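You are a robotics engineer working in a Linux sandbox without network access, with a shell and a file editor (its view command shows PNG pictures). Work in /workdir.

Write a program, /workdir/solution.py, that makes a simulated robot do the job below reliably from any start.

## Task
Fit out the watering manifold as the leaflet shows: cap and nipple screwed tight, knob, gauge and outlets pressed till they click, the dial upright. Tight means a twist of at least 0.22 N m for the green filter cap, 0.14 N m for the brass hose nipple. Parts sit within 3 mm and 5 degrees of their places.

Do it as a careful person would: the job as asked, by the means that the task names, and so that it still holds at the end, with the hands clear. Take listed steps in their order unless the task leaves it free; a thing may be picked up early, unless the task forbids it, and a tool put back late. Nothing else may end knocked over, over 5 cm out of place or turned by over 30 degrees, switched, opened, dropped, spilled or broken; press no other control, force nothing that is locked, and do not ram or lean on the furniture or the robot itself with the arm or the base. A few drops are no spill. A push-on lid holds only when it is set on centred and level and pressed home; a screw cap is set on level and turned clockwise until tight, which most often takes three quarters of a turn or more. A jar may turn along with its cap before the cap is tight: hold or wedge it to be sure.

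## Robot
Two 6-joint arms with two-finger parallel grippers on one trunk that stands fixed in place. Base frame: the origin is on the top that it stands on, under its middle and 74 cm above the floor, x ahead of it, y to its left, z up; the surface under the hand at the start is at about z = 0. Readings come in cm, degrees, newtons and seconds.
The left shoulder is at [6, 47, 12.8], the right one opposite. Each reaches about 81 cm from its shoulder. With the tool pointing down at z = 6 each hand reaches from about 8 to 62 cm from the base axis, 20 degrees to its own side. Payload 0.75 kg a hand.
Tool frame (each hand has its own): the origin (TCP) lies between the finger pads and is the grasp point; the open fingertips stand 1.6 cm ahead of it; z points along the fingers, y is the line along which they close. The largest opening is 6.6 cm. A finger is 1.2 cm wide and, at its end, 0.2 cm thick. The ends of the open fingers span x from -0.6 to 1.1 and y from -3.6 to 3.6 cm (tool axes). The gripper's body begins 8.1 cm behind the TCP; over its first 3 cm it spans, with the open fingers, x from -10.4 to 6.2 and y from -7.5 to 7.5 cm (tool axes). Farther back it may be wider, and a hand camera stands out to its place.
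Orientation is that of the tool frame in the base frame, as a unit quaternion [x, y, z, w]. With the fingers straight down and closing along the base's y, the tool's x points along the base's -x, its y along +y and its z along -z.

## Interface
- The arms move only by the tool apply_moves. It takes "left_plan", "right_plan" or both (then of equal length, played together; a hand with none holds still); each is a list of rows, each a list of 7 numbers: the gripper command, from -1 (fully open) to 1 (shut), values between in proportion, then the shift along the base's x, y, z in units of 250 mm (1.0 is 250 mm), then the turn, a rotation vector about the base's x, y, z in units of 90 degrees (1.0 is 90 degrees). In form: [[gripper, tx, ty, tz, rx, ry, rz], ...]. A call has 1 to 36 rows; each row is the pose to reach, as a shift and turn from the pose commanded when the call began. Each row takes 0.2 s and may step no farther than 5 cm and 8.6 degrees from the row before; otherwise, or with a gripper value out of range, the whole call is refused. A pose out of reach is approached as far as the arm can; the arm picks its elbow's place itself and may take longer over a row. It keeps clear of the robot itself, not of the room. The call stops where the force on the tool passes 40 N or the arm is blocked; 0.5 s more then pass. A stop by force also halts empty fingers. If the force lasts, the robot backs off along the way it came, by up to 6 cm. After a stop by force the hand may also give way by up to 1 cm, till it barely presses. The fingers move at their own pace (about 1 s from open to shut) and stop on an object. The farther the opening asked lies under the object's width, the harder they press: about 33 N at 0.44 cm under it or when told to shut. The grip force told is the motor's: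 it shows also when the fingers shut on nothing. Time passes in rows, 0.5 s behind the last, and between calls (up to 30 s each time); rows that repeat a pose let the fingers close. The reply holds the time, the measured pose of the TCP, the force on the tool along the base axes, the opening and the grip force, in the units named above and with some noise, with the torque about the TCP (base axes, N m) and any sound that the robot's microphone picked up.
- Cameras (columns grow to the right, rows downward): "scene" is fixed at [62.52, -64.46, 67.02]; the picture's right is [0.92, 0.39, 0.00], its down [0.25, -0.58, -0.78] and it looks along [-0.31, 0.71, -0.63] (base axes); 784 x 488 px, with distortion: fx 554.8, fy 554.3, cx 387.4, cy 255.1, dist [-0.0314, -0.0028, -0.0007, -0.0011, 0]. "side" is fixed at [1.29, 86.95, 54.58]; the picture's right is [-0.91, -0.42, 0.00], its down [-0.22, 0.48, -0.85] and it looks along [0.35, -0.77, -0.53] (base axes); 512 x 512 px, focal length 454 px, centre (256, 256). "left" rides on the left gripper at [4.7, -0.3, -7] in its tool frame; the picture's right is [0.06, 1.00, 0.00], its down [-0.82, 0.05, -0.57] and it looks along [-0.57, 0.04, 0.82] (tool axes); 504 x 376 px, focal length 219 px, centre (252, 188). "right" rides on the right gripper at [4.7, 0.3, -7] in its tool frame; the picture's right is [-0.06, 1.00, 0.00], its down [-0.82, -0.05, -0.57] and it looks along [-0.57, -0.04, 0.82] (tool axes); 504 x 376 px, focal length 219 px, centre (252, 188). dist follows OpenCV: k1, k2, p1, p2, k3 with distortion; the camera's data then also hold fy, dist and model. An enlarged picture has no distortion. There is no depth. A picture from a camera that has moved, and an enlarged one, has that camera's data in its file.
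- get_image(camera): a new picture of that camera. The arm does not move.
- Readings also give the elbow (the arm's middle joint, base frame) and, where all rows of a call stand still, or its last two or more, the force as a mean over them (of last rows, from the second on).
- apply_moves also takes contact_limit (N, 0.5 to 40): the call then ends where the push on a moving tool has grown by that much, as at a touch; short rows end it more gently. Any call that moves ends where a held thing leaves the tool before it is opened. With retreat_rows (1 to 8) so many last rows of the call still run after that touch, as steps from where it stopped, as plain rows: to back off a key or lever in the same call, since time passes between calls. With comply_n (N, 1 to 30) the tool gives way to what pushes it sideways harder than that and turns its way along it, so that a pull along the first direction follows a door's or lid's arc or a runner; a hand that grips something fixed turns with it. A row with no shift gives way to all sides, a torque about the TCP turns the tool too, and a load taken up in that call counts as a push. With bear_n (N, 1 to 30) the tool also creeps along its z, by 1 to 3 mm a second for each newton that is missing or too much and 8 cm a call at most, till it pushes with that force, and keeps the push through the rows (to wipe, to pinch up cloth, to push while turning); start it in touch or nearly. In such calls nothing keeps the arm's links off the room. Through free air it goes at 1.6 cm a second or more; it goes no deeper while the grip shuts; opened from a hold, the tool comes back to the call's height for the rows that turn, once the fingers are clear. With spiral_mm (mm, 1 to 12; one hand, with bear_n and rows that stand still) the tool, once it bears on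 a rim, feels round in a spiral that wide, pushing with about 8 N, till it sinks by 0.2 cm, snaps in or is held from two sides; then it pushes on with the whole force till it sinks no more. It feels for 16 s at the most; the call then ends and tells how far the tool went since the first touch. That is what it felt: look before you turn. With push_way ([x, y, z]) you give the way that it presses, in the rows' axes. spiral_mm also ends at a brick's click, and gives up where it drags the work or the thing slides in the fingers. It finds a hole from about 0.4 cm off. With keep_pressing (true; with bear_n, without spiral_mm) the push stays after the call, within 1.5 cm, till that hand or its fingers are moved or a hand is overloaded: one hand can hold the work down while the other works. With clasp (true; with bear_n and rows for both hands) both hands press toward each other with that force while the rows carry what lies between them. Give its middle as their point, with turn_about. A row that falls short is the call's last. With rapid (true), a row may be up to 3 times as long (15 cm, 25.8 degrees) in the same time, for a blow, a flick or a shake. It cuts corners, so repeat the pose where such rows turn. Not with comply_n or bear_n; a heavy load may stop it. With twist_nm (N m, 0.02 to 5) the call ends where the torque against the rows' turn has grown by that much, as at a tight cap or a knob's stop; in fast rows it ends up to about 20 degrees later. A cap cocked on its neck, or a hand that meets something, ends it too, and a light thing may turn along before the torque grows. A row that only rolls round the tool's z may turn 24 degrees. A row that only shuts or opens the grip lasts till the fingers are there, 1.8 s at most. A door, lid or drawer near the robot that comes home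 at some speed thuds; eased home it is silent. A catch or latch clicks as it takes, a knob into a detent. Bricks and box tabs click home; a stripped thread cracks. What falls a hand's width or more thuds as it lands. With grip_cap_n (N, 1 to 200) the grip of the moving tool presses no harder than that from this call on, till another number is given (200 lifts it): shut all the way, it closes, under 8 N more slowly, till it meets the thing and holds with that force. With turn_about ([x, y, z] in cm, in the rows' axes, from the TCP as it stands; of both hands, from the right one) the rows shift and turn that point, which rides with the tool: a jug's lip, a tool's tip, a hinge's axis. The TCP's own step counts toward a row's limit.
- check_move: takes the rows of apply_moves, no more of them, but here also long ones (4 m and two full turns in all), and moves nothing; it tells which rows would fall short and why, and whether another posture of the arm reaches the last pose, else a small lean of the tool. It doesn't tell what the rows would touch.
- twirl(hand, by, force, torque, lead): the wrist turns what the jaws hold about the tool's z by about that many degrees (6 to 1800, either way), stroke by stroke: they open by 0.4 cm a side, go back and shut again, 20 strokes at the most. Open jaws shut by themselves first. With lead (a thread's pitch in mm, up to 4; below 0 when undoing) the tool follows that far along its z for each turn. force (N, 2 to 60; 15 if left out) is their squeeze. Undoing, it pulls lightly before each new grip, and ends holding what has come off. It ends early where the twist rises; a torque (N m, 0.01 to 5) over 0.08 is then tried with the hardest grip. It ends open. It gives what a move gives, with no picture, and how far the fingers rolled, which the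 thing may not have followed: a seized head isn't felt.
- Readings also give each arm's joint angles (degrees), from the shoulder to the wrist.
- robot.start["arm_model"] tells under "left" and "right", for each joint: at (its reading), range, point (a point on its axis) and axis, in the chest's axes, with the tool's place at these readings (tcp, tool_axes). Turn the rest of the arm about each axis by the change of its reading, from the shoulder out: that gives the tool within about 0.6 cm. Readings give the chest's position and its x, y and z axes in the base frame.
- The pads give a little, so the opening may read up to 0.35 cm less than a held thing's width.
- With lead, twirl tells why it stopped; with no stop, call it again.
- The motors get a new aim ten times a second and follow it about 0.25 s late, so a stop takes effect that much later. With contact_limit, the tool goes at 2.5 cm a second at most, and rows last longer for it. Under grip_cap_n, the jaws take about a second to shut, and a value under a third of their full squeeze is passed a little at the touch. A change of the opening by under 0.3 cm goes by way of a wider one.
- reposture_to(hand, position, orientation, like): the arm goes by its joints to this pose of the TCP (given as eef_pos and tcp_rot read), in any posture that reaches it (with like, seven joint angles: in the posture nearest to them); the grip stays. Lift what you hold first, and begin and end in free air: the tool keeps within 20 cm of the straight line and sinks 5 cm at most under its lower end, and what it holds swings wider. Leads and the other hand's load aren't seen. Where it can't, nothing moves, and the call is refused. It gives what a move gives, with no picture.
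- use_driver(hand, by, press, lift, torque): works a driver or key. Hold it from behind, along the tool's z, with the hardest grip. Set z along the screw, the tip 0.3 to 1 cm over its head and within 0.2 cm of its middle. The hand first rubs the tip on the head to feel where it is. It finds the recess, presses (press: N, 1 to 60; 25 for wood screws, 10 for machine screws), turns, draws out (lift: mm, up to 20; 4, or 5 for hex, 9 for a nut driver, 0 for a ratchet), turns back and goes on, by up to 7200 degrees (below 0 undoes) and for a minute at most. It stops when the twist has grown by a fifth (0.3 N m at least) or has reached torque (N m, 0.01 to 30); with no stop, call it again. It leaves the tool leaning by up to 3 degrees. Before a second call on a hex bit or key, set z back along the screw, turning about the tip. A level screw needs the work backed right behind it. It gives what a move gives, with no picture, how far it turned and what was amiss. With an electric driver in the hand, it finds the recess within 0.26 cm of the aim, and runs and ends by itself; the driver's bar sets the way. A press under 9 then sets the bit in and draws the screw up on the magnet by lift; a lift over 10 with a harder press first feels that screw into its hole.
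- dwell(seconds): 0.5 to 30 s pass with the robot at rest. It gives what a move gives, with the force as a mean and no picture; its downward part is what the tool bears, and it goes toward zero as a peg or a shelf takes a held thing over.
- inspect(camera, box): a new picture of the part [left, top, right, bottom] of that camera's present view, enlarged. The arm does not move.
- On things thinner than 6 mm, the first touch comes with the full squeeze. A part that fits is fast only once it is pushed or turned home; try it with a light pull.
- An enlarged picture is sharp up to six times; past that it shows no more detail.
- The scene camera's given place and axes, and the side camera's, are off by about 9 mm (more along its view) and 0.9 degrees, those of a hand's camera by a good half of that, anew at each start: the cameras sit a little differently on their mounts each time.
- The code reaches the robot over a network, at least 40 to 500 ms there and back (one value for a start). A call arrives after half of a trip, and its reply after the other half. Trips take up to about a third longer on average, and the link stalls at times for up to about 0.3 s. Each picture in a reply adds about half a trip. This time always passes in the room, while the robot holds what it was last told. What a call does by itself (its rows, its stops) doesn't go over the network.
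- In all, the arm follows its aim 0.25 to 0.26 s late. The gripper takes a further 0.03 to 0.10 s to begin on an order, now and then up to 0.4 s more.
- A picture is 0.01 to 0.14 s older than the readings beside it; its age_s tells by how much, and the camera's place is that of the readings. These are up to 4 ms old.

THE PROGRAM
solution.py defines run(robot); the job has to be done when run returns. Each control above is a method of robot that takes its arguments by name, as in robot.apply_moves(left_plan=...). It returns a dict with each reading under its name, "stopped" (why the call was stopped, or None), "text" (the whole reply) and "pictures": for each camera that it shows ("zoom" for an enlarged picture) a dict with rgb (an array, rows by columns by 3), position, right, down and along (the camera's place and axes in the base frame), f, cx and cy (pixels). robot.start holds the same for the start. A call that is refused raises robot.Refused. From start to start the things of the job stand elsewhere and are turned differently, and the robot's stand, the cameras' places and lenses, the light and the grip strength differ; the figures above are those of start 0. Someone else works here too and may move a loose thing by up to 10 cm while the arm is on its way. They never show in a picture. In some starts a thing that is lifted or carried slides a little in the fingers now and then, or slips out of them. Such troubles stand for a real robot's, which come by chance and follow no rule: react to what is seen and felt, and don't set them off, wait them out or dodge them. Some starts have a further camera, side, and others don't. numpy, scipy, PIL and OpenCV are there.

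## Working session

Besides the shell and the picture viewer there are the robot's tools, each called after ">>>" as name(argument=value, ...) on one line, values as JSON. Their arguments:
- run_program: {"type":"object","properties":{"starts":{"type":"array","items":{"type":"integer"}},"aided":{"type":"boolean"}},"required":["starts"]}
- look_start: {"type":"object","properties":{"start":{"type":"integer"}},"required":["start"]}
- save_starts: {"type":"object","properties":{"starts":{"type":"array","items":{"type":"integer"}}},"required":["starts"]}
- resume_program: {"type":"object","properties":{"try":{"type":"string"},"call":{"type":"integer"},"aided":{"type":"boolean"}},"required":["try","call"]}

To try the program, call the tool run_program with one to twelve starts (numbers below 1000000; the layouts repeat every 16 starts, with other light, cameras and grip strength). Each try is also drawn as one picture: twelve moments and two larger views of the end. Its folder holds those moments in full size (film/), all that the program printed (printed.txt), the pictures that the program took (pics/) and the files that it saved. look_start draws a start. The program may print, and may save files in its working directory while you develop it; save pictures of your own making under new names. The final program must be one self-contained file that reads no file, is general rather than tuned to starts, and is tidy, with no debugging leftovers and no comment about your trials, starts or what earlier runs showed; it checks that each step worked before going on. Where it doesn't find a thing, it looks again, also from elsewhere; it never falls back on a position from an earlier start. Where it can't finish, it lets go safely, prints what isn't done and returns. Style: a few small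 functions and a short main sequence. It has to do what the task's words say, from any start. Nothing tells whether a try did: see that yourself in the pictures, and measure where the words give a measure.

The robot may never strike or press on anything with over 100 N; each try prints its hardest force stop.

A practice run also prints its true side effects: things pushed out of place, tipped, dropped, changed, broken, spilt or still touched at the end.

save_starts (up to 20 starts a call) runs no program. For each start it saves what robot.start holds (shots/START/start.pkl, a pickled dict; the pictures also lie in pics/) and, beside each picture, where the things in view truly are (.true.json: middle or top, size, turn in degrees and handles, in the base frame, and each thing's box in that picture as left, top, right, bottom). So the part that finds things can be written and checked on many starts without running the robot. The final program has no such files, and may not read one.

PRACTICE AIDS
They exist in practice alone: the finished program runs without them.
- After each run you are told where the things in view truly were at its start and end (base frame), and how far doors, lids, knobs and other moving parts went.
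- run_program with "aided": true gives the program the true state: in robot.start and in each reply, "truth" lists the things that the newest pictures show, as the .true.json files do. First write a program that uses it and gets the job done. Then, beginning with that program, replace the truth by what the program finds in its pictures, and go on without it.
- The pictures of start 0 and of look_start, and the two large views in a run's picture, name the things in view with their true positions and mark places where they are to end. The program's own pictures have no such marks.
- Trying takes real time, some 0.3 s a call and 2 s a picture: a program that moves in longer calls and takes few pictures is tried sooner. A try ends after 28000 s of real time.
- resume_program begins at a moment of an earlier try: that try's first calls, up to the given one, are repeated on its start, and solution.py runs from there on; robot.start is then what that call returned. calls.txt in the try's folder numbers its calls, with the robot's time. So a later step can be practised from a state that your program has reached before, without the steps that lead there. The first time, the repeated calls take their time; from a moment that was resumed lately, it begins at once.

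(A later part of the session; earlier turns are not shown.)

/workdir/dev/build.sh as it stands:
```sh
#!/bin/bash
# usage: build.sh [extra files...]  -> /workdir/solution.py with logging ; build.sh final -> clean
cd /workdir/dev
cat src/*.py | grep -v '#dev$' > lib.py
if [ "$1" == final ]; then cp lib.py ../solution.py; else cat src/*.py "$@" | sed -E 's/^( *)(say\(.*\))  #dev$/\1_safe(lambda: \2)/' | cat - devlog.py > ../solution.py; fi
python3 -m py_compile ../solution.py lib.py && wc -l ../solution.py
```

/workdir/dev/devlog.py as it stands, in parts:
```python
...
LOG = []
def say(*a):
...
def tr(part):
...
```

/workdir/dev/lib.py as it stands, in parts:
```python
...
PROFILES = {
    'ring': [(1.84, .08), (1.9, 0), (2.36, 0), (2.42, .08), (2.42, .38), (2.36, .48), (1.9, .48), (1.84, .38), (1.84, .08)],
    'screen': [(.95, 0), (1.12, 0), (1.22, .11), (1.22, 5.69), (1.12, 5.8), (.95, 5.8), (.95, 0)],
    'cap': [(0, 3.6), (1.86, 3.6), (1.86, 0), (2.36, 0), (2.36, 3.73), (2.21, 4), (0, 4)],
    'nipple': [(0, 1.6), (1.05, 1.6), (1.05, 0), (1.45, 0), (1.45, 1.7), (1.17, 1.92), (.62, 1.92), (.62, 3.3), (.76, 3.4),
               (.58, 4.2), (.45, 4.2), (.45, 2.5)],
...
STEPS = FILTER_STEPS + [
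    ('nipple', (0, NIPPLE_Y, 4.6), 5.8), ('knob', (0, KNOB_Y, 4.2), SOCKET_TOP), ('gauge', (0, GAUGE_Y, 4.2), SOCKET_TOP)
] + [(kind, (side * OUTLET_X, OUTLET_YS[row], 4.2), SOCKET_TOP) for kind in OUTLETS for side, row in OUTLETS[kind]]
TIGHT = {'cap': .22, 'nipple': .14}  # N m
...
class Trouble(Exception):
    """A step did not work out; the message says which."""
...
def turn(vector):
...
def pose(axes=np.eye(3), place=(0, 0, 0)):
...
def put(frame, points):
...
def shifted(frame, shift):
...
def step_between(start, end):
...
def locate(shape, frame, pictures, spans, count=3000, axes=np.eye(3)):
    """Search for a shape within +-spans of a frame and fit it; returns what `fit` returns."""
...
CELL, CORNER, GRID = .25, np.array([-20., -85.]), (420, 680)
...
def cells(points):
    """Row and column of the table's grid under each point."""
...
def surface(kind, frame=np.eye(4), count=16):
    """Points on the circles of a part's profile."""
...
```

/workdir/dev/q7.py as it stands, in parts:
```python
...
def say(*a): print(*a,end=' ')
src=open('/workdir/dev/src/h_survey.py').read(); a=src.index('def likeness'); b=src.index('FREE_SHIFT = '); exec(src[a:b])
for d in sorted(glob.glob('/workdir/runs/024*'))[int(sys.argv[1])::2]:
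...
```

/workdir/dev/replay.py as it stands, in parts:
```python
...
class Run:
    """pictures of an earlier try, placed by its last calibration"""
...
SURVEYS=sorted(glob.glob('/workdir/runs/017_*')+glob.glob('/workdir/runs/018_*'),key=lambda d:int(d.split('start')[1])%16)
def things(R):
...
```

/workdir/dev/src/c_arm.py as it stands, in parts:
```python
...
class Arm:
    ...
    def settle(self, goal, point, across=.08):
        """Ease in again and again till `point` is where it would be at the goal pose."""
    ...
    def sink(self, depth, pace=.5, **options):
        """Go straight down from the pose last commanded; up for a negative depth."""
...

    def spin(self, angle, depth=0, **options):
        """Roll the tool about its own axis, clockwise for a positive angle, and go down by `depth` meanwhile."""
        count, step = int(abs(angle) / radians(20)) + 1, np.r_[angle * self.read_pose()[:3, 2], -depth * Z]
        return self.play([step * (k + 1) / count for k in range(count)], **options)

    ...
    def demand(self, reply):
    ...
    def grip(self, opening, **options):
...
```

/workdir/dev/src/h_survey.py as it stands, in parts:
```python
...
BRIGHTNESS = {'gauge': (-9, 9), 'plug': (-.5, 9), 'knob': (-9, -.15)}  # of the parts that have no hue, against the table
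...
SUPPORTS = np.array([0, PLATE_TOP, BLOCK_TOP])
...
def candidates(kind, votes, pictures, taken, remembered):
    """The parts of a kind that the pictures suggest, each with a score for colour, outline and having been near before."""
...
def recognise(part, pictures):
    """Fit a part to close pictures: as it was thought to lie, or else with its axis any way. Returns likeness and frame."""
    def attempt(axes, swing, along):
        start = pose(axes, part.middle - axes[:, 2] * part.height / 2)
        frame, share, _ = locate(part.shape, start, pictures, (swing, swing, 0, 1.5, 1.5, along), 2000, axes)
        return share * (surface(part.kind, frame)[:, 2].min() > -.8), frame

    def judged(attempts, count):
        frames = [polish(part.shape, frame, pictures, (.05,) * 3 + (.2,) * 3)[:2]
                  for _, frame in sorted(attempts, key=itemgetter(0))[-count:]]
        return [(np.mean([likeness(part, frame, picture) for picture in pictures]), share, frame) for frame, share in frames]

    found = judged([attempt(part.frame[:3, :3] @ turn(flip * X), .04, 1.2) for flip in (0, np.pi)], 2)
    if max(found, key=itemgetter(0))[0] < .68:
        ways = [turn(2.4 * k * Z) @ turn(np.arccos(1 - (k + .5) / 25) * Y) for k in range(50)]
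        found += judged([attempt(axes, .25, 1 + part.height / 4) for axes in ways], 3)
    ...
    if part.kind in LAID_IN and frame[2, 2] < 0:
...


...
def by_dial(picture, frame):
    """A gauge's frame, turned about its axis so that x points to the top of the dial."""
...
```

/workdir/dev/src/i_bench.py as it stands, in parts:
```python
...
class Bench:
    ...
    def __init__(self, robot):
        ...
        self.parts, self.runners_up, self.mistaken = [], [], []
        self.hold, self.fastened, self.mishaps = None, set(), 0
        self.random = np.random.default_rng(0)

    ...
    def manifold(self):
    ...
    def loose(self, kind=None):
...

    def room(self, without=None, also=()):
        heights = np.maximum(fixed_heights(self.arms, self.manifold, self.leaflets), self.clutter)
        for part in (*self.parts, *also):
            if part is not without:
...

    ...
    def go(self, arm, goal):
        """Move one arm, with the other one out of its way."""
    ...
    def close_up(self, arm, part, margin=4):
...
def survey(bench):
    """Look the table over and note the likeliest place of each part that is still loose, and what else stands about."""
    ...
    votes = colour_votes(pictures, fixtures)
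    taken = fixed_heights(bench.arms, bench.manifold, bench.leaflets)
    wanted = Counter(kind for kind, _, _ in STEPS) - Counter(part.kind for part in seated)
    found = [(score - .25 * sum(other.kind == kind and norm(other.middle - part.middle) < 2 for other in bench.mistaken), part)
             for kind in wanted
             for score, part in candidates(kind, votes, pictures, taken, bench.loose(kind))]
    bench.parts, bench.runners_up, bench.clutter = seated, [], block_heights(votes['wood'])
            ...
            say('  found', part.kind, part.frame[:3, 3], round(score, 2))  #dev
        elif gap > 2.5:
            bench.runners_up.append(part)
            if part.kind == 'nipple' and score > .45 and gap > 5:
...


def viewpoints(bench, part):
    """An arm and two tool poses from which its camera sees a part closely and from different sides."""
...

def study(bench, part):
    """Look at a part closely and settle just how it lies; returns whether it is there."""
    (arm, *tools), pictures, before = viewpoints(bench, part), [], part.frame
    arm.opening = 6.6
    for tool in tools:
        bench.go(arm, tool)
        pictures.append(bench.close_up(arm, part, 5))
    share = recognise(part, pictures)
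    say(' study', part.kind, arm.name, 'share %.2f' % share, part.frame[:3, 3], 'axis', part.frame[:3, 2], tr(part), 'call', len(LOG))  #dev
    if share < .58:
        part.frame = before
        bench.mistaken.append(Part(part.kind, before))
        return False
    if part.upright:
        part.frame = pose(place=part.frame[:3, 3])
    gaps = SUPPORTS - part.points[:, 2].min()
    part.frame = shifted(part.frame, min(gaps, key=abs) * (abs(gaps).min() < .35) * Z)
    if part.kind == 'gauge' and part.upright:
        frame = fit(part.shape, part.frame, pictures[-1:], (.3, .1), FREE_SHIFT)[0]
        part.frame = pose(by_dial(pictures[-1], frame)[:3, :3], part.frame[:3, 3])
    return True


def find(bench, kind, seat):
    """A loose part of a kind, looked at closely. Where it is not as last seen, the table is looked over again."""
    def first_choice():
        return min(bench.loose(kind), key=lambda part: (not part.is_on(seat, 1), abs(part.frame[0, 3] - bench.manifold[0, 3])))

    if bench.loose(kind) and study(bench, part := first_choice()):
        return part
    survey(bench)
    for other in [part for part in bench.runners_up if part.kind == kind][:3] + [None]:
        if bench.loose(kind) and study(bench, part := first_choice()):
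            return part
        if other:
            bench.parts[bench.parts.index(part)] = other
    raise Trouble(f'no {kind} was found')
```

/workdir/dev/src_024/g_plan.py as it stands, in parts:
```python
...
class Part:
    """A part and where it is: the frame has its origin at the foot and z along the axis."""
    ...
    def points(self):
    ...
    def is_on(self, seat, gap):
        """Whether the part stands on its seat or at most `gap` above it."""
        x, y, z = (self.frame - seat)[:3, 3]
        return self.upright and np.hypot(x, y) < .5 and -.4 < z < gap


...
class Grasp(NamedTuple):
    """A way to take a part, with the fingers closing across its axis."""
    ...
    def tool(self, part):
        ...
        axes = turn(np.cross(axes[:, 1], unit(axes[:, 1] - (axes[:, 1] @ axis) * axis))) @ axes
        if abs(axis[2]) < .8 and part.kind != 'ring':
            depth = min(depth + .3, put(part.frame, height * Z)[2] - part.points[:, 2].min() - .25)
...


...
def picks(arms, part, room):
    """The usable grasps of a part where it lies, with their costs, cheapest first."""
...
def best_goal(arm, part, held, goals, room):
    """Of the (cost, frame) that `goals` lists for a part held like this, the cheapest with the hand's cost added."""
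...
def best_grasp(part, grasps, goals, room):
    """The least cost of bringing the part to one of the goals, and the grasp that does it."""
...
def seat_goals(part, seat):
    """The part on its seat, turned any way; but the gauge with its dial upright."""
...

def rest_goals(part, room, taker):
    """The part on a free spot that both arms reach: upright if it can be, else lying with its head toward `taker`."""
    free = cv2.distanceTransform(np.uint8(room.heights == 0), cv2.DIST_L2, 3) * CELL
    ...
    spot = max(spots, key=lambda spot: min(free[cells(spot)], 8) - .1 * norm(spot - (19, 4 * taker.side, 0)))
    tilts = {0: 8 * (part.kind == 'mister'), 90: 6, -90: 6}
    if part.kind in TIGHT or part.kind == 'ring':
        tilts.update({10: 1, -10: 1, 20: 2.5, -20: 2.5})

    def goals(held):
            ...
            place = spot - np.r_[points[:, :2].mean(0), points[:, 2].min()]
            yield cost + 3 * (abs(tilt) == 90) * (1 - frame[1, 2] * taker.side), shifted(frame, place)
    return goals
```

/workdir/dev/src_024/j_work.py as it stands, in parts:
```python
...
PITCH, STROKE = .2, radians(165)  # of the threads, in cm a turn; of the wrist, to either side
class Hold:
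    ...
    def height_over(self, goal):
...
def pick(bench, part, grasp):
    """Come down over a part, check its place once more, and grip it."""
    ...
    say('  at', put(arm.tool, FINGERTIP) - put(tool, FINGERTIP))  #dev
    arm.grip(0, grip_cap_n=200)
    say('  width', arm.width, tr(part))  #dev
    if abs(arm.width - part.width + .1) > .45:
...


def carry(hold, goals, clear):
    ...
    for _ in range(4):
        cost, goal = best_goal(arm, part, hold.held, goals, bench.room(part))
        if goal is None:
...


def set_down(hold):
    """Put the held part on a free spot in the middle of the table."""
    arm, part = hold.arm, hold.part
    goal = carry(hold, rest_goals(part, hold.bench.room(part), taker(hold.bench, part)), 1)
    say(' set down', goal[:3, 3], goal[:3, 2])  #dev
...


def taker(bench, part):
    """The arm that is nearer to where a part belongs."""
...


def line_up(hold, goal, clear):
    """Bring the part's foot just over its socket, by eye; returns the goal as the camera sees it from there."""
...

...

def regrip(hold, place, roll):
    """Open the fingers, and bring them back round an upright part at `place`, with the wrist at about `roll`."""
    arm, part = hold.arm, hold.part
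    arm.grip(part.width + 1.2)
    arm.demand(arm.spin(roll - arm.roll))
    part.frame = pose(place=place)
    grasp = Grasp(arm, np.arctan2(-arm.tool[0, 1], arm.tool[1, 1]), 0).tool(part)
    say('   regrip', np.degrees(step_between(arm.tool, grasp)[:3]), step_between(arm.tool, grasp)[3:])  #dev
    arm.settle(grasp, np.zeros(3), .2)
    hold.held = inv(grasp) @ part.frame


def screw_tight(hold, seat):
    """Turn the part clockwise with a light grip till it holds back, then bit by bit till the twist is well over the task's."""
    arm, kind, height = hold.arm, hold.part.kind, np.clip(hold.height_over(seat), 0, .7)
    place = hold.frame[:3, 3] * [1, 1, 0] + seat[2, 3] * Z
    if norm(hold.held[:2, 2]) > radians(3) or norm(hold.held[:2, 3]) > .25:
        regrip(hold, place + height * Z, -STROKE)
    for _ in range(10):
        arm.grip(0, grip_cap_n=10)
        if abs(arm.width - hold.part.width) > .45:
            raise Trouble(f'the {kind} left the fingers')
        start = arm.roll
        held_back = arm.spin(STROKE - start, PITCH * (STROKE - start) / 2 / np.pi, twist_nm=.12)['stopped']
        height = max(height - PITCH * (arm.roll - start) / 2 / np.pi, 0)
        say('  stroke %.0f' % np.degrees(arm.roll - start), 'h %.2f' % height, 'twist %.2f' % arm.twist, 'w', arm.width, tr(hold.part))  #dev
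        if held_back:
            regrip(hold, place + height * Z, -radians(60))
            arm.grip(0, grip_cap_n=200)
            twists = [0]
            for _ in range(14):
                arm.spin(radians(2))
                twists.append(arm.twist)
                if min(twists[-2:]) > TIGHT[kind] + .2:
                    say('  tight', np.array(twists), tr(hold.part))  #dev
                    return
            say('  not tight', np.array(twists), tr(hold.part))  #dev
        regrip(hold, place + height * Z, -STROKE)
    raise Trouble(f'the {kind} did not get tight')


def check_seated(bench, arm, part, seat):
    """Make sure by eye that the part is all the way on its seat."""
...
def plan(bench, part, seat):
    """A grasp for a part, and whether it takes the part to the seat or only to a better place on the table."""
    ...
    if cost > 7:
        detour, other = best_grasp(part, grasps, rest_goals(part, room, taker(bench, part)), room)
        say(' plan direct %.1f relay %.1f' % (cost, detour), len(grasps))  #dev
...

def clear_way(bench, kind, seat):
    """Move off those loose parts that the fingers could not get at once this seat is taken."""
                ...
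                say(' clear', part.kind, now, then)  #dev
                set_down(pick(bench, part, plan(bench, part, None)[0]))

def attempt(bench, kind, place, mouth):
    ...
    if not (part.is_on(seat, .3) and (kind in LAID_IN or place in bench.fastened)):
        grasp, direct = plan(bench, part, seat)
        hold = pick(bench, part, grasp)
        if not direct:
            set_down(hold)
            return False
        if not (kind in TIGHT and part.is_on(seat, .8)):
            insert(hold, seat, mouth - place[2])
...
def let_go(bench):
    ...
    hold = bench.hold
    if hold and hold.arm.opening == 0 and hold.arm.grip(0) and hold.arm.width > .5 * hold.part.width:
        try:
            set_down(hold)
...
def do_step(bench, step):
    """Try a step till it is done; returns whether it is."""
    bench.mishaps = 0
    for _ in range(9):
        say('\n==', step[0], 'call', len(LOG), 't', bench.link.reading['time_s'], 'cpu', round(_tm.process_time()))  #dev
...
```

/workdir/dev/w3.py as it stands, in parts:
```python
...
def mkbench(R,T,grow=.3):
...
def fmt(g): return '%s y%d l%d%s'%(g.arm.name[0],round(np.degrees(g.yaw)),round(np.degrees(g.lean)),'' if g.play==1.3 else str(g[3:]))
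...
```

```bash
cd /workdir/dev; python3 - <<'E'
p='src/h_survey.py'; s=open(p).read()
s=s.replace("if max(found, key=itemgetter(0))[0] < .68:","if max(found, key=itemgetter(0))[0] < .66:")
open(p,'w').write(s)

p='src/i_bench.py'; s=open(p).read()
a=s.index("def study"); 
s=s[:a]+'''def study(bench, part):
    """Look at a part closely and settle just how it lies; returns whether it is there."""
    (arm, *tools), pictures = viewpoints(bench, part), []
    arm.opening = 6.6
    for tool in tools:
        bench.go(arm, tool)
        pictures.append(bench.close_up(arm, part, 5))
    score, frame = recognise(part, pictures)
    middle = Part(part.kind, frame).middle
    in_pipework = part.kind in BRIGHTNESS and bench.fixed_heights()[cells(middle)] > middle[2] + .5
    say(' study', part.kind, arm.name, 'share %.2f' % score, frame[:3, 3], 'axis', frame[:3, 2], tr(part), 'call', len(LOG))  #dev
    if score < .58 or in_pipework:
        bench.doubt(part)
        return False
    part.frame = frame
    if part.upright:
        part.frame = pose(place=frame[:3, 3])
    gaps = SUPPORTS - part.points[:, 2].min()
    part.frame = shifted(part.frame, min(gaps, key=abs) * (abs(gaps).min() < .35) * Z)
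    if part.kind == 'gauge' and part.upright:
        frame = locate(part.shape, part.frame, pictures[-1:], (.02, .02, .001, .7, .7, .2), 1000)[0]
        part.frame = pose(by_dial(pictures[-1], frame)[:3, :3], part.frame[:3, 3])
    return True


def find(bench, kind, seat):
    """A loose part of a kind, looked at closely. Where it is not as last seen, the table is looked over again."""
    def choices():
        return sorted(bench.loose(kind), key=lambda part: (
            not part.is_on(seat, 1.5), bench.doubts(part), abs(part.frame[0, 3] - bench.manifold[0, 3])))

    for part in choices()[:1]:
        if (part.is_on(seat, 1.5) or bench.doubts(part) % 3 < 2) and study(bench, part):
            return part
    survey(bench)
    for part in choices() + [part for part in bench.runners_up if part.kind == kind][:2]:
        if study(bench, part):
            bench.parts += [part] * (part not in bench.parts)
            return part
    raise Trouble(f'no {kind} was found')


'''
s=s.replace("""    def room(self, without=None, also=()):
        heights = np.maximum(fixed_heights(self.arms, self.manifold, self.leaflets), self.clutter)
""","""    def doubt(self, part):
        self.mistaken.append(Part(part.kind, part.frame))

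    def doubts(self, part):
        \"\"\"How often such a part was looked for or reached for in vain at this place.\"\"\"
        return sum(other.kind == part.kind and norm(other.middle - part.middle) < 2 for other in self.mistaken)

    def fixed_heights(self):
        return fixed_heights(self.arms, self.manifold, self.leaflets)

    def room(self, without=None, also=()):
        heights = np.maximum(self.fixed_heights(), self.clutter)
""")
s=s.replace("""    taken = fixed_heights(bench.arms, bench.manifold, bench.leaflets)
""","")
s=s.replace("""    found = [(score - .25 * sum(other.kind == kind and norm(other.middle - part.middle) < 2 for other in bench.mistaken), part)
             for kind in wanted
             for score, part in candidates(kind, votes, pictures, taken, bench.loose(kind))]""","""    found = [(score - .15 * min(bench.doubts(part), 3), part) for kind in wanted
             for score, part in candidates(kind, votes, pictures, bench.fixed_heights(), bench.loose(kind))]""")
s=s.replace("        elif gap > 2.5:\n","        elif gap > 2.5 and score > .3:\n")
s=s.replace("self.hold, self.fastened, self.mishaps = None, set(), 0","self.hold, self.fastened, self.mishaps, self.relays = None, set(), 0, 0")
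open(p,'w').write(s)

p='src/g_plan.py'; s=open(p).read()
s=s.replace("return self.upright and np.hypot(x, y) < .5 and -.4 < z < gap","return self.upright and np.hypot(x, y) < .8 and -1 < z < gap")
s=s.replace('''def rest_goals(part, room, taker):
    """The part on a free spot that both arms reach: upright if it can be, else lying with its head toward `taker`."""''','''def rest_goals(part, room, taker, relays):
    """The part on a free spot that both arms reach: upright if it can be, else lying with its head toward `taker`.

    A squat part rights itself from a tilt. Lying is the less welcome the more `relays` the part has had.
    """''')
s=s.replace("90: 6, -90: 6}","90: 6 + 4 * relays, -90: 6 + 4 * relays}").replace("20: 2.5, -20: 2.5})","20: 2.5, -20: 2.5, 30: 4, -30: 4})")
open(p,'w').write(s)

p='src/c_arm.py'; s=open(p).read()
s=s.replace('''    def spin(self, angle, depth=0, **options):''','''    def spin(self, angle, depth=0, pace=radians(20), **options):''').replace("int(abs(angle) / radians(20)) + 1, np.r_[angle","int(abs(angle) / pace) + 1, np.r_[angle")
open(p,'w').write(s)

p='src/j_work.py'; s=open(p).read()
s=s.replace("rest_goals(part, hold.bench.room(part), taker(hold.bench, part))","resting(hold.bench, part)")
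s=s.replace("best_grasp(part, grasps, rest_goals(part, room, taker(bench, part)), room)","best_grasp(part, grasps, resting(bench, part), room)")
a=s.index("def taker"); b=s.index("def line_up")
s=s[:a]+s[b:]
s=s.replace('''def set_down(hold):''','''def resting(bench, part):
    """The goals for putting a part down so that the arm nearer to its seat can take it."""
    place = next(place for kind, place, _ in STEPS if kind == part.kind)
    return rest_goals(part, bench.room(part), bench.arms[int(put(bench.manifold, place)[1] < 0)], bench.relays)


def set_down(hold):''')
a=s.index("def regrip"); b=s.index("def check_seated")
s=s[:a]+'''def regrip(hold, place, roll):
    """Open the fingers, and bring them back round an upright part at `place`, with the wrist at about `roll`."""
    arm, part = hold.arm, hold.part
    arm.grip(part.width + 1.2)
    if norm((arm.tool[:3, 3] - place)[:2]) > .55:
        arm.sink(-part.height - 1.5, 1)
    arm.demand(arm.spin(roll - arm.roll))
    part.frame = pose(place=place)
    grasp = Grasp(arm, np.arctan2(-arm.tool[0, 1], arm.tool[1, 1]), 0).tool(part)
    say('   regrip', np.degrees(step_between(arm.tool, grasp)[:3]), step_between(arm.tool, grasp)[3:])  #dev
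    arm.settle(grasp, np.zeros(3), .2)
    hold.held = inv(grasp) @ part.frame


def shut_on(hold):
    hold.arm.grip(0)
    if abs(hold.arm.width - hold.part.width) > .45:
        raise Trouble(f'the {hold.part.kind} left the fingers')


def proves_tight(hold):
    """Turn on bit by bit; returns whether the twist gets over the task's by more than the wrist's friction."""
    arm, least, twists = hold.arm, TIGHT[hold.part.kind], [0]
    shut_on(hold)
    while len(twists) < 15 and (len(twists) < 5 or max(twists) > .08):
        arm.spin(radians(2))
        twists.append(arm.twist)
        if min(twists[-2:]) > least + .2:
            break
    say('  twists', np.array(twists), 'w', arm.width, tr(hold.part))  #dev
    return min(twists[-2:]) > least + .2 or sorted(twists)[-3] > least + .11


def screw_tight(hold, seat):
    """Turn the part clockwise, stroke by stroke and following its thread down, till it holds back and proves tight."""
    arm, height = hold.arm, np.clip(hold.height_over(seat), 0, .7)
    place = hold.frame[:3, 3] * [1, 1, 0] + seat[2, 3] * Z
    if norm(hold.held[:2, 2]) > radians(3) or norm(hold.held[:2, 3]) > .25 or arm.roll > 0:
        regrip(hold, place + height * Z, -STROKE)
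    for _ in range(14):
        shut_on(hold)
        start = arm.roll
        held_back = arm.spin(STROKE - start, PITCH * (STROKE - start) / 2 / np.pi, radians(12), twist_nm=.1)['stopped']
        height = max(height - PITCH * (arm.roll - start) / 2 / np.pi, 0)
        say('  stroke %.0f' % np.degrees(arm.roll - start), 'h %.2f' % height, 'twist %.2f' % arm.twist, 'w', arm.width, tr(hold.part))  #dev
        if held_back:
            regrip(hold, place + height * Z, -radians(60))
            if proves_tight(hold):
                return
        regrip(hold, place + height * Z, -STROKE)
    raise Trouble(f'the {hold.part.kind} did not get tight')


'''+s[b:]
s=s.replace("    arm.grip(0, grip_cap_n=200)\n","    arm.grip(0)\n")
s=s.replace("""        grasp, direct = plan(bench, part, seat)
        hold = pick(bench, part, grasp)
        if not direct:
            set_down(hold)
            return False
""","""        hold, direct = take(bench, part, seat)
        if not direct:
            set_down(hold)
            bench.relays += 1
            return False
""")
s=s.replace('''def clear_way(bench''','''def take(bench, part, seat):
    """Plan a grasp and grip the part; a place where that fails is doubted from then on."""
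    try:
        grasp, direct = plan(bench, part, seat)
        return pick(bench, part, grasp), direct
    except Trouble:
        bench.doubt(part)
        raise


def clear_way(bench''')
s=s.replace("set_down(pick(bench, part, plan(bench, part, None)[0]))","set_down(take(bench, part, None)[0])")
s=s.replace("    bench.mishaps = 0\n","    bench.mishaps = bench.relays = 0\n")
s=s.replace("cost, goal = best_goal(arm, part, hold.held, goals, bench.room(part))","goal = best_goal(arm, part, hold.held, goals, bench.room(part))[1]")
open(p,'w').write(s)
E
./build.sh; cat > w5.py <<'E'
"""planner test: a part lying anywhere, any way; how many relays till it can be seated"""
from w3 import *
from scipy.spatial import ConvexHull
def rests(kind):
    P=np.array(PROFILES[kind],float); out=[]
    return {'ring':[0],'screen':[0,90],'cap':[90,180],'nipple':[107],'knob':[65,180],'gauge':[60,180,90],'plug':[90,180],'dripper':[90],'mister':[90]}[kind]
def lay(kind,tilt,yaw,xy,z=0):
    f=pose(turn(yaw*Z)@turn(radians(tilt)*Y)); pts=surface(kind,f); return shifted(f,np.r_[xy-pts[:,:2].mean(0),z-pts[:,2].min()])
if __name__=='__main__':
  rnd=np.random.default_rng(int(sys.argv[1]))
  for d in SURVEYS[int(sys.argv[1])::4]:
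    R=Run(d); T=things(R); b=mkbench(R,T); M=b.manifold
    for kind,at,mouth in STEPS[1:7]+STEPS[8:9]+STEPS[11:12]:
      for tilt in rests(kind):
        if tilt==0: continue
        b.parts=[]; b.relays=0; room=b.room()
        while True:
            xy=np.array([rnd.uniform(15,48),rnd.uniform(-35,35)])
            if room.widened[-1][cells(xy+np.array([(0,0),(3,0),(-3,0),(0,3),(0,-3)]))].max()==0: break
        p=Part(kind,lay(kind,tilt,rnd.uniform(0,6.3),xy)); b.parts=[p]; seat=M@pose(place=at); out=[]
        try:
            for _ in range(5):
                g,direct=plan(b,p,seat)
                if direct: out.append('SEAT '+fmt(g)); break
                f=best_goal(g.arm,p,inv(g.tool(p))@p.frame,resting(b,p),b.room(p))[1]; t=np.degrees(np.arccos(np.clip(f[2,2],-1,1))); b.relays+=1
                out.append('%s>%.0f'%(fmt(g),t))
                p.frame=pose(place=f[:3,3]*[1,1,0]) if t<35 else lay(kind,rests(kind)[0] or 90,np.arctan2(f[1,2],f[0,2]),surface(kind,f)[:,:2].mean(0))
            else: out.append('LOOP')
        except Trouble as e: out.append('FAIL')
        print(kind,tilt,xy.round(),'; '.join(out),flush=True)
E
(python3 w5.py 0 > ../tmp/w5_0.txt & python3 w5.py 1 > ../tmp/w5_1.txt; wait); cat ../tmp/w5_?.txt | sort
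```

```text
1673 ../solution.py
cap 180 [ 17. -30.] r y345 l-35(0.8, 0, -0.25)>90; l y300 l20>30; SEAT l y0 l0
cap 180 [ 46. -33.] r y270 l46(0.8, 0, -0.25)>90; l y285 l20>30; SEAT l y0 l0
cap 180 [ 47. -30.] r y330 l-35(0.8, 0, -0.25)>90; l y315 l40>10; SEAT l y0 l0
cap 180 [19. -9.] r y60 l-35(0.8, 0, -0.25)>90; l y300 l20>30; SEAT l y0 l0
cap 180 [19. 16.] l y270 l-35(0.8, 0, -0.25)>90; l y60 l40>10; SEAT l y0 l0
cap 180 [23. 27.] l y285 l-35(0.8, 0, -0.25)>90; l y45 l-35>10; SEAT l y0 l0
cap 180 [25. -5.] r y120 l-35(0.8, 0, -0.25)>90; l y300 l20>30; SEAT l y0 l0
cap 180 [26. 20.] l y255 l-35(0.8, 0, -0.25)>90; l y45 l-35>10; SEAT l y0 l0
cap 90 [ 19. -32.] r y63 l-35>10; SEAT l y0 l0
cap 90 [ 23. -30.] r y93 l-35>10; SEAT l y0 l0
cap 90 [ 27. -31.] r y51 l0>90; l y285 l20>30; SEAT l y0 l0
cap 90 [15. 25.] l y12 l-35>10; SEAT l y0 l0
cap 90 [16. 18.] l y14 l52>10; SEAT l y0 l0
cap 90 [21. -8.] l y-88 l10>90; l y240 l46>10; SEAT l y0 l0
cap 90 [21. 12.] l y70 l-35>10; SEAT l y0 l0
cap 90 [47.  4.] l y93 l-35>10; SEAT l y0 l0
dripper 90 [ 18. -10.] SEAT r y8 l52
dripper 90 [16. 12.] SEAT l y-28 l-35
dripper 90 [17. -8.] SEAT r y22 l46
dripper 90 [18. -8.] SEAT r y207 l40
dripper 90 [21.  2.] r y9 l10>90; l y-90 l10>90; l y-90 l10>90; l y-90 l10>90; l y-90 l10>90; LOOP
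dripper 90 [22. 28.] SEAT l y186 l40
dripper 90 [27. 31.] l y-67 l0>90; SEAT l y75 l-35
dripper 90 [47. 27.] l y-63 l0>90; SEAT l y75 l-35
gauge 180 [ 45. -30.] r y105 l52>90; r y-60 l-25>0; SEAT l y330 l10
gauge 180 [15. 15.] l y0 l52>90; l y75 l-25>0; SEAT l y330 l10
gauge 180 [17. 10.] l y345 l52>90; l y60 l-25>0; SEAT l y330 l10
gauge 180 [18. 30.] l y15 l52>90; l y75 l-25>0; SEAT l y330 l10
gauge 180 [22. 20.] l y45 l52>90; l y60 l-25>0; SEAT l y330 l10
gauge 180 [23. 26.] l y30 l52>90; l y60 l-25>0; SEAT l y330 l10
gauge 180 [24. 25.] l y45 l52>90; l y60 l-25>0; SEAT l y330 l10
gauge 180 [25. 24.] l y45 l52>90; l y60 l-25>0; SEAT l y30 l10
gauge 60 [ 16. -24.] r y-41 l-35>0; SEAT l y330 l10
gauge 60 [16.  2.] l y346 l-12>90; l y90 l-12>0; SEAT l y330 l10
gauge 60 [18.  6.] l y71 l-25>0; SEAT l y330 l10
gauge 60 [18. 32.] l y-88 l-35>0; SEAT l y330 l10
gauge 60 [19. 26.] l y21 l-25>0; SEAT l y330 l10
gauge 60 [20. 33.] l y325 l20>0; SEAT l y30 l10
gauge 60 [22.  9.] l y30 l-12>0; SEAT l y330 l10
gauge 60 [23. -0.] l y9 l30>0; SEAT l y330 l10
gauge 90 [ 17. -18.] r y27 l0>90; r y105 l-12>0; SEAT l y330 l10
gauge 90 [ 23. -31.] r y326 l46>0; SEAT l y330 l10
gauge 90 [ 48. -13.] r y66 l10>90; l y90 l-12>0; SEAT l y330 l10
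gauge 90 [16. 22.] l y-76 l0>90; l y75 l-25>0; SEAT l y330 l10
gauge 90 [16. 23.] l y19 l-35>0; SEAT l y330 l10
gauge 90 [20. 14.] l y-64 l-35>0; SEAT l y330 l10
gauge 90 [20. 22.] l y67 l46>0; SEAT l y330 l10
gauge 90 [47.  9.] l y-110 l10>90; l y75 l-12>0; SEAT l y30 l10
knob 180 [ 18. -20.] r y345 l52>90; SEAT l y285 l20
knob 180 [16. 23.] l y15 l52>90; SEAT l y60 l-25
knob 180 [17. 26.] l y15 l52>90; SEAT l y60 l-25
knob 180 [19.  9.] l y345 l52>90; SEAT l y60 l-25
knob 180 [21.  9.] l y345 l52>90; SEAT l y60 l-25
knob 180 [21. 12.] l y60 l52>90; SEAT l y75 l-25
knob 180 [25. -1.] r y330 l52>90; SEAT l y300 l20
knob 180 [25. 19.] l y60 l52>90; SEAT l y60 l-25
knob 65 [ 24. -15.] SEAT r y-62 l-12
knob 65 [ 45. -26.] r y27 l20>90; SEAT l y90 l-25
knob 65 [18. 14.] SEAT l y298 l20
knob 65 [19.  0.] SEAT l y-77 l-12
knob 65 [19. 16.] SEAT l y10 l40
knob 65 [20. -7.] SEAT r y148 l20
knob 65 [20. -8.] SEAT r y7 l-12
knob 65 [20. 33.] SEAT l y-174 l-12
mister 90 [ 17. -31.] SEAT r y76 l-35
mister 90 [18. -2.] SEAT r y51 l46
mister 90 [18. 34.] SEAT l y-154 l-35
mister 90 [19. 30.] SEAT l y-113 l-35
mister 90 [21. 31.] SEAT l y239 l40
mister 90 [24.  3.] SEAT l y340 l52
mister 90 [24. -6.] r y38 l10>90; SEAT r y-75 l-35
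mister 90 [25. 35.] SEAT l y95 l-35
nipple 107 [ 19. -15.] r y32 l10>90; l y285 l10>90; l y90 l-25>30; SEAT l y0 l0
nipple 107 [ 19. -21.] r y102 l0>90; l y75 l-35>30; SEAT l y0 l0
nipple 107 [18. 17.] l y55 l20>90; r y90 l0>90; l y255 l46>30; SEAT l y0 l0
nipple 107 [19. 12.] l y54 l20>90; l y90 l-25>30; SEAT l y0 l0
nipple 107 [21. 25.] l y24 l10>90; r y90 l0>90; l y255 l46>30; SEAT l y0 l0
nipple 107 [24.  5.] l y-69 l0>90; l y60 l-35>30; SEAT l y0 l0
nipple 107 [24. 18.] l y281 l10>90; l y90 l-25>30; SEAT l y0 l0
nipple 107 [28. 26.] l y350 l10>90; l y90 l-25>30; SEAT l y0 l0
plug 180 [ 17. -23.] FAIL
plug 180 [16.  6.] FAIL
plug 180 [19. 16.] FAIL
plug 180 [21. -7.] FAIL
plug 180 [22. 10.] FAIL
plug 180 [24. 17.] FAIL
plug 180 [25. 19.] FAIL
plug 180 [47. 13.] FAIL
plug 90 [ 16. -30.] SEAT r y168 l40
plug 90 [ 20. -13.] r y78 l10>90; l y-90 l10>90; l y-90 l10>90; l y-90 l10>90; l y-90 l10>90; LOOP
plug 90 [18.  9.] SEAT l y155 l40
plug 90 [18. 25.] SEAT l y-49 l-35
plug 90 [20. -4.] l y339 l10>90; r y90 l10>90; r y90 l10>90; r y90 l10>90; r y90 l10>90; LOOP
plug 90 [20. 12.] SEAT l y-102 l-35
plug 90 [22. 34.] SEAT l y-86 l-35
plug 90 [29. 34.] SEAT l y172 l40
screen 90 [ 16. -34.] r y-66 l20>90; SEAT l y255 l40
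screen 90 [15. 19.] SEAT l y-7 l-35
screen 90 [16. 15.] l y186 l46>0; SEAT l y0 l10
screen 90 [20. 31.] l y293 l0>90; r y90 l10>90; r y90 l10>90; r y90 l10>90; r y90 l10>90; LOOP
screen 90 [20. 34.] SEAT l y181 l40
screen 90 [21. 35.] l y88 l10>90; l y75 l-35>0; SEAT l y0 l10
screen 90 [42.  2.] l y-66 l20>90; SEAT l y60 l-35
screen 90 [43.  7.] l y-69 l10>90; SEAT l y75 l-35
```

```bash
cd /workdir/dev; sed -i "s/if abs(axis\[2\]) < .8 and part.kind != 'ring':/if axis[2] < .8 and part.kind != 'ring':/" src/g_plan.py; ./build.sh; cat > w6.py <<'E'
from w5 import *
for d in SURVEYS[int(sys.argv[1])::2]:
    R=Run(d); T=things(R); b=mkbench(R,T); M=b.manifold; b.parts=[]; b.relays=0; room=b.room()
    free = cv2.distanceTransform(np.uint8(room.heights == 0), cv2.DIST_L2, 3) * CELL
    spots = [np.array([x, y, 0.]) for x in range(13, 25) for y in range(-14, 15)]
    for kind,at,mouth in (STEPS[1],STEPS[6],STEPS[7],STEPS[8],STEPS[10]):
        side=1 if put(M,at)[1]>=0 else -1
        spot = max(spots, key=lambda spot: min(free[cells(spot)], 8) - .1 * norm(spot - (19, 4 * side, 0)))
        row=[]
        for h in range(0,360,30):
            p=Part(kind,lay(kind,90,radians(h),spot[:2]))
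            G=picks(b.arms,p,room); c=best_grasp(p,G,seat_goals(p,M@pose(place=at)),room)[0]
            row.append('%4.1f'%c if c<99 else '  - ')
        print(int(d[-2:])%16,'%-8s'%kind,M[:2,3].round(),'%2d'%side,spot[:2],' '.join(row),flush=True)
E
(python3 w6.py 0 > ../tmp/w6_0.txt & python3 w6.py 1 > ../tmp/w6_1.txt; wait); cat ../tmp/w6_?.txt | sort -n | head -50
```

```text
1673 ../solution.py
0 dripper  [36.  9.]  1 [19.  4.]  6.7  6.7  5.8   -    -   5.9   -    -   6.2  6.7  5.7  7.2
0 dripper  [36.  9.] -1 [19. -4.]  6.7  7.2  5.7  6.7  6.2   -    -   5.9   -    -   6.5  6.7
0 plug     [36.  9.]  1 [19.  4.]  7.2  6.8  5.8   -    -   6.2   -    -   6.4  7.0  5.8  7.2
0 plug     [36.  9.] -1 [19. -4.]  6.7  7.0  5.7  7.0  6.3   -    -   6.1   -    -   6.5  7.1
0 screen   [36.  9.]  1 [19.  4.] 10.7  7.1  6.7   -    -   6.5   -    -   6.9 16.0  8.0 15.7
1 dripper  [37.  4.] -1 [19. -4.]  6.7  7.2  5.7  6.7  6.2   -    -   5.8   -    -   5.8  6.7
1 dripper  [37.  4.] -1 [19. -4.]  7.3  7.2  5.7  6.7  6.2   -    -   6.4   -    -   5.7  7.3
1 plug     [37.  4.] -1 [19. -4.]  6.7  7.7  5.7  7.0  6.4   -    -   6.1   -    -   5.8  6.7
1 plug     [37.  4.] -1 [19. -4.]  6.8  7.6  5.8  7.1  6.4   -    -   6.2   -    -   5.8  6.8
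1 screen   [37.  4.]  1 [19.  4.]  8.2  6.7  6.7   -    -   6.5   -    -   6.9 16.0  7.4  8.9
2 dripper  [36.  9.]  1 [19.  4.]  6.7  6.7  5.8   -    -   5.9   -    -   6.2  6.7  5.7  7.2
2 dripper  [36.  9.] -1 [19. -4.]  6.7  7.2  5.7  6.7  6.2   -    -   5.9   -    -   5.8  6.7
2 plug     [36.  9.]  1 [19.  4.]  7.2  6.8  5.8   -    -   6.2   -    -   6.4  7.0  5.8  7.2
2 plug     [36.  9.] -1 [19. -4.]  6.7  7.0  5.7  7.0  6.3   -    -   6.2   -    -   6.2  7.1
2 screen   [36.  9.]  1 [19.  4.] 10.7  7.1  5.8   -    -   6.5   -    -   6.7  7.6  6.5 15.7
3 dripper  [31. -1.] -1 [16. -4.] 14.6  6.8  6.5  6.6 10.1   -    -  14.5   -    -   6.7 14.6
3 dripper  [31. -1.] -1 [16. -4.] 14.6  6.9  6.1  6.5 10.1   -    -  14.4   -    -   6.7 14.6
3 plug     [31. -1.] -1 [16. -4.]   -   7.0  6.1  6.8 10.3   -    -    -    -    -   6.7 14.6
3 plug     [31. -1.] -1 [16. -4.]   -   7.0  6.5  6.9 10.4   -    -    -    -    -   6.8 14.7
3 screen   [31. -1.]  1 [16.  4.]   -    -   6.8   -    -    -    -    -  14.8   -   8.3   - 
4 dripper  [36.  4.] -1 [19. -4.]  6.7  7.2  5.7  6.7  6.2   -    -   5.8   -    -   6.2  6.7
4 dripper  [36.  4.] -1 [19. -4.]  7.3  7.2  5.7  6.7  6.2   -    -   6.4   -    -   6.1  7.3
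4 plug     [36.  4.] -1 [19. -4.]  8.2  7.7  5.7  7.0  6.4   -    -   6.1   -    -   6.7  6.7
4 plug     [36.  4.] -1 [19. -4.]  8.3  7.4  5.7  7.1  6.4   -    -   6.2   -    -   6.8  6.8
4 screen   [36.  4.]  1 [19.  4.]   -    -    -    -    -    -    -    -    -    -    -    - 
5 dripper  [36. 14.]  1 [19.  4.]  6.7  6.7  5.8   -    -   5.8   -    -   6.2  6.7  5.7  7.2
5 dripper  [36. 14.] -1 [19. -4.]  6.7  7.3  5.7  6.8  6.3   -    -   5.9   -    -   6.8  6.7
5 plug     [36. 14.]  1 [19.  4.]  7.2  7.1  5.9   -    -   6.2   -    -   6.5  7.1  6.1  7.2
5 plug     [36. 14.]  1 [19.  4.]  7.5  7.5  5.8   -    -   6.3   -    -   6.4  7.0  5.8  7.1
5 screen   [36. 14.]  1 [19.  4.]   -  20.9 16.9   -    -  16.7   -    -  17.1   -    -  25.9
6 dripper  [37. -2.] -1 [19. -4.]  6.6  6.4  6.4  6.8  6.2   -    -   5.8   -    -   5.8  6.6
6 dripper  [37. -2.] -1 [19. -4.]  6.7  6.0  5.7  6.7  6.2   -    -   5.9   -    -   5.8  6.7
6 plug     [37. -2.] -1 [19. -4.]  6.6  7.1  5.7  7.1  6.4   -    -   6.0   -    -   5.8  6.6
6 plug     [37. -2.] -1 [19. -4.]  6.7  7.5  6.4  7.2  6.5   -    -   6.2   -    -   5.9  6.7
6 screen   [37. -2.]  1 [19.  4.] 15.2 15.2 15.3   -    -  15.0   -    -  15.5   -  15.7 15.7
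7 dripper  [36. -1.] -1 [19. -4.]  6.6  6.4  6.4  6.8  6.2   -    -   5.8   -    -   5.8  6.6
7 dripper  [36. -1.] -1 [19. -4.]  6.7  6.0  5.7  6.7  6.2   -    -   5.9   -    -   5.8  6.7
7 plug     [36. -1.] -1 [19. -4.]  6.6  7.3  5.6  7.0  6.4   -    -   6.0   -    -   6.2  7.0
7 plug     [36. -1.] -1 [19. -4.]  6.7  7.5  5.9  7.0  6.4   -    -   6.2   -    -   6.2  7.1
7 screen   [36. -1.]  1 [19.  4.]  7.1  6.7  5.8   -    -   6.6   -    -   6.6  7.5  6.5  7.3
8 dripper  [37. -1.] -1 [19. -4.]  6.6  7.2  6.4  6.8  6.2   -    -   5.8   -    -   5.8  6.6
8 dripper  [37. -1.] -1 [19. -4.]  6.7  6.8  5.7  6.7  6.2   -    -   5.9   -    -   5.8  6.7
8 plug     [37. -1.] -1 [19. -4.]  6.7  7.1  5.7  7.0  6.4   -    -   6.1   -    -   5.8  6.7
8 plug     [37. -1.] -1 [19. -4.]  6.8  7.5  6.2  7.1  6.5   -    -   6.2   -    -   5.9  6.8
8 screen   [37. -1.]  1 [19.  4.]  7.1  7.1  5.8   -    -   6.6   -    -   6.6  7.5  6.1  6.9
9 dripper  [32.  4.] -1 [17. -4.]   -  14.7  6.1  6.5  6.5   -    -   7.6   -    -   6.8 10.7
9 dripper  [32.  4.] -1 [17. -4.]   -  14.9  6.1  6.6  6.5   -    -   7.5   -    -   6.6 10.6
9 plug     [32.  4.] -1 [17. -4.]   -    -   6.8  6.9  6.8   -    -  10.1   -    -   7.2   - 
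9 plug     [32.  4.] -1 [17. -4.]   -    -   7.1  6.9  6.7   -    -  10.0   -    -   7.1   - 
9 screen   [32.  4.]  1 [17.  4.]   -    -   7.3   -    -  10.0   -    -   8.1  7.3  8.9   - 
```

```bash
cd /workdir/dev; python3 - <<'E'
p='src/g_plan.py'; s=open(p).read()
s=s.replace("else lying with its head toward `taker`.","else lying so that `taker` can stand it up.")
s=s.replace("""            yield cost + 3 * (abs(tilt) == 90) * (1 - frame[1, 2] * taker.side), shifted(frame, place)""","""            yield cost + 3 * (abs(tilt) == 90) * norm(frame[:3, 2] - turn(radians(60) * taker.side * Z) @ X), shifted(frame, place)""")
open(p,'w').write(s)
E
./build.sh; (python3 w5.py 2 > ../tmp/w5_0.txt & python3 w5.py 1 > ../tmp/w5_1.txt; wait); cat ../tmp/w5_?.txt | sort | grep "FAIL\|LOOP\|;.*;\|^plug 180"; cat ../tmp/w5_?.txt | wc -l
```

```text
1673 ../solution.py
cap 180 [ 17. -30.] r y345 l-35>90; l y45 l-35>10; SEAT l y0 l0
cap 180 [ 20. -17.] l y315 l52>90; l y240 l46>10; SEAT l y0 l0
cap 180 [ 21. -31.] r y345 l-35>90; l y45 l-35>10; SEAT l y0 l0
cap 180 [ 46. -33.] r y60 l46>90; l y285 l20>30; SEAT l y0 l0
cap 180 [17. 34.] l y15 l-35>90; l y60 l-35>10; SEAT l y0 l0
cap 180 [19. -9.] l y240 l52>90; l y60 l-35>10; SEAT l y0 l0
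cap 180 [20. -8.] l y15 l52>90; l y60 l-35>10; SEAT l y0 l0
cap 180 [26. 20.] l y60 l52>90; l y60 l-35>10; SEAT l y0 l0
cap 90 [ 27. -31.] r y51 l0>90; l y45 l-35>10; SEAT l y0 l0
gauge 180 [ 17. -22.] r y330 l52>90; r y-60 l-25>0; SEAT r y30 l10
gauge 180 [ 18. -21.] l y315 l52>90; l y60 l-25>0; SEAT l y330 l10
gauge 180 [17.  2.] l y240 l52>90; l y60 l-35>0; SEAT l y330 l10
gauge 180 [17. 10.] l y345 l52>90; l y60 l-25>0; SEAT l y330 l10
gauge 180 [18. 30.] l y15 l46>90; l y60 l-35>0; SEAT l y330 l10
gauge 180 [22. 20.] l y45 l52>90; l y60 l-25>0; SEAT l y330 l10
gauge 180 [25. 24.] l y45 l52>90; l y60 l-25>0; SEAT l y30 l10
gauge 180 [31. 27.] l y45 l52>90; r y120 l40>0; SEAT r y30 l10
gauge 60 [16.  2.] l y346 l-12>90; l y60 l-25>0; SEAT l y330 l10
gauge 90 [ 18. -32.] r y73 l0>90; l y45 l-25>0; SEAT l y330 l10
gauge 90 [16. 22.] l y-76 l0>90; l y60 l-35>0; SEAT l y330 l10
gauge 90 [18. -3.] r y85 l10>90; l y60 l-35>0; SEAT l y330 l10
gauge 90 [47.  9.] l y-110 l10>90; l y60 l-25>0; SEAT l y30 l10
nipple 107 [ 19. -21.] r y102 l0>90; l y60 l-35>30; SEAT l y0 l0
nipple 107 [ 20. -20.] r y159 l0>90; l y60 l-35>30; SEAT l y0 l0
nipple 107 [18. 17.] l y-125 l0>90; l y240 l46>30; SEAT l y0 l0
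nipple 107 [20.  1.] l y-115 l0>90; l y240 l52>20; SEAT l y0 l0
nipple 107 [20. -5.] l y-118 l0>90; l y60 l-35>30; SEAT l y0 l0
nipple 107 [24.  5.] l y-69 l0>90; l y60 l-35>30; SEAT l y0 l0
nipple 107 [24. 18.] l y281 l10>90; l y60 l-35>30; SEAT l y0 l0
nipple 107 [42. -3.] r y100 l0>90; l y240 l46>30; SEAT l y0 l0
plug 180 [ 17. -23.] r y345 l52>90; SEAT r y120 l40
plug 180 [ 21. -22.] r y330 l52>90; SEAT l y45 l-35
plug 180 [ 21. -24.] r y330 l52>90; SEAT r y120 l40
plug 180 [19. 22.] r y60 l52>90; SEAT r y120 l40
plug 180 [22. 10.] r y0 l52>90; SEAT r y-60 l-35
plug 180 [24. 17.] l y45 l52>90; SEAT l y60 l-35
plug 180 [42. 23.] l y240 l52>90; SEAT r y135 l40
plug 180 [47. 13.] FAIL
screen 90 [ 20. -32.] r y45 l0>90; r y45 l10>90; SEAT l y240 l40
screen 90 [21. 35.] l y88 l10>90; l y60 l-35>0; SEAT l y0 l10
104
```

```bash
cd /workdir/dev; sed -i 's/ or norm(hold.held\[:2, 3\]) > .25 or arm.roll > 0:/ or norm(hold.held[:2, 3]) > .25:/; s/place)\[:2\]) > .55:/place)[:2]) > .45:/' src/j_work.py; ./build.sh; rm -rf src_025; cp -r src src_025; cat prof.py | head -40
```

```text
1673 ../solution.py
import os,sys;os.environ['OMP_NUM_THREADS']='1'
import pickle,glob,cv2,numpy as np,cProfile,pstats
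cv2.setNumThreads(1)
name=sys.argv[1]; d='/workdir/runs/'+name; out='/workdir/tmp/cap_'+name; os.makedirs(out,exist_ok=True); os.chdir(out)
if os.path.exists('say.txt'): os.remove('say.txt')
L=pickle.load(open(d+'/log.pkl','rb'))
fs=iter(sorted((f for f in glob.glob(d+'/pics/*.png') if '/000_' not in f),key=lambda f:int(os.path.basename(f).split('_')[0])))
class Done(BaseException): pass
class Robot:
    class Refused(Exception): pass
    n=0
    start=dict(L[0][2],pictures={c:dict(p,rgb=np.zeros((376,504,3),np.uint8)) for c,p in L[0][3].items()})
    def __getattr__(s,k):
        def call(**a):
            s.n+=1
            if s.n>=len(L) or L[s.n][0]!=k: print('diverged',s.n,k); raise Done
            return dict(L[s.n][2],pictures={c:dict(p,rgb=cv2.imread(next(fs))[...,::-1].copy()) for c,p in L[s.n][3].items()})
        return call
robot=Robot(); G={'__name__':'sol'}
exec(compile(open('/workdir/solution.py').read(),'sol','exec'),G)
P=cProfile.Profile(); P.enable()
try: G['run'](robot)
except Done: pass
P.disable(); pstats.Stats(P).sort_stats('cumtime').print_stats(32)
```

```bash
cd /workdir/dev; time python3 prof.py 024_start64 2>&1 | head -30 | cut -c1-150; tail -22 ../tmp/cap_024_start64/say.txt | cut -c1-170
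```

```text
diverged 96 inspect
calls 96 real 64 cpu 65
         7688160 function calls (7676960 primitive calls) in 63.982 seconds

   Ordered by: cumulative time
   List reduced from 582 to 32 due to restriction <32>

   ncalls  tottime  percall  cumtime  percall filename:lineno(function)
        1    0.000    0.000   63.983   63.983 sol:1660(run)
        1    0.000    0.000   63.978   63.978 sol:1622(run)
        1    0.000    0.000   37.910   37.910 sol:1606(do_step)
        1    0.000    0.000   37.909   37.909 sol:1567(attempt)
        1    0.000    0.000   33.499   33.499 sol:1256(find)
        1    0.001    0.001   28.080   28.080 sol:1187(survey)
        2    0.002    0.001   26.066   13.033 sol:1130(calibrate)
       25    0.002    0.000   23.597    0.944 sol:351(locate)
      315    1.554    0.005   22.090    0.070 sol:312(fit)
35222/24323    0.025    0.000   21.774    0.001 {built-in method builtins.max}
       12    0.001    0.000   16.366    1.364 sol:580(note_manifold)
       30    0.871    0.029   16.207    0.540 sol:281(search)
     3603    0.120    0.000   15.680    0.004 {built-in method builtins.sum}
       34    0.003    0.000   15.026    0.442 sol:1106(go)
      444    0.006    0.000   13.738    0.031 sol:300(<genexpr>)
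      274    4.625    0.017   13.731    0.050 sol:262(edge_scores)
       64    0.007    0.000   13.228    0.207 sol:977(candidates)
     3404    0.637    0.000   12.710    0.004 sol:176(edges)
      220    0.003    0.000   12.536    0.057 sol:988(<genexpr>)
       37    0.012    0.000   10.538    0.285 sol:695(travel)
     3064    0.011    0.000    8.932    0.003 {built-in method builtins.min}
      296    0.201    0.001    8.906    0.030 sol:700(cost)
  found screen [55.33 41.79 -0.  ] 1.08
  found dripper [ 29.19 -34.83   0.05] 1.07
  found ring [46.75  6.35  0.05] 1.03
  found gauge [22.35 39.76  0.07] 1.0
  found nipple [45.36 30.41  0.04] 0.92
  found knob [25.27 47.62 -0.08] 0.89
  found mister [ 42.43 -25.5    0.86] 0.87
  found cap [49.63 22.25  0.05] 0.87
  found mister [ 42.66 -19.88   0.79] 0.8
  found mister [ 37.23 -25.28   0.82] 0.76
   likeness 0.83/0.77/179 0.87/0.83/1
 study ring left share 0.87 [46.66  6.32 -0.12] axis [0.02 0.   1.  ] T[46.7, 6.3] tilt 0 yaw -47.0 z[0.0, 0.5] call 78
 pick left [45.  0.] (1.3, 0, 0) share 0.89 [ 0.1   0.03 -0.17] call 81 t 161.2
  at [ 0.11 -0.03 -0.2 ]
  width 4.53 T[46.6, 6.3] tilt 1 yaw -46.0 z[0.0, 0.6]
   held 0.82 0.86 > 0.86  [ 0.08 -1.28  1.09] [0.08 0.03 0.07] w 4.53 T[36.7, 15.3] tilt 1 yaw -91.0 z[11.3, 11.9] call 89
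   held 0.86 0.88 > 0.88  [-0.63  0.24 -2.26] [ 0.02 -0.02 -0.07] w 4.53 T[36.3, 15.3] tilt 2 yaw -90.0 z[9.3, 10.0] call 91
   manifold 0.75 [-0.01 -0.08  0.01]
  miss [ 1.85 -0.47 -2.51] [ 0.14  0.11 -1.84]
   held 0.87 0.87 > 0.87  [-0.1  -0.09  0.02] [0.02 0.01 0.01] w 4.53 T[36.4, 15.4] tilt 2 yaw -89.0 z[7.6, 8.3] call 94
   manifold 0.74 [-0.01 -0.07  0.  ]
  miss [ 1.2  -1.35 -2.84] [ 0.08 -0.04 -0.14]
real	1m5.436s
user	1m3.345s
sys	0m1.448s
```

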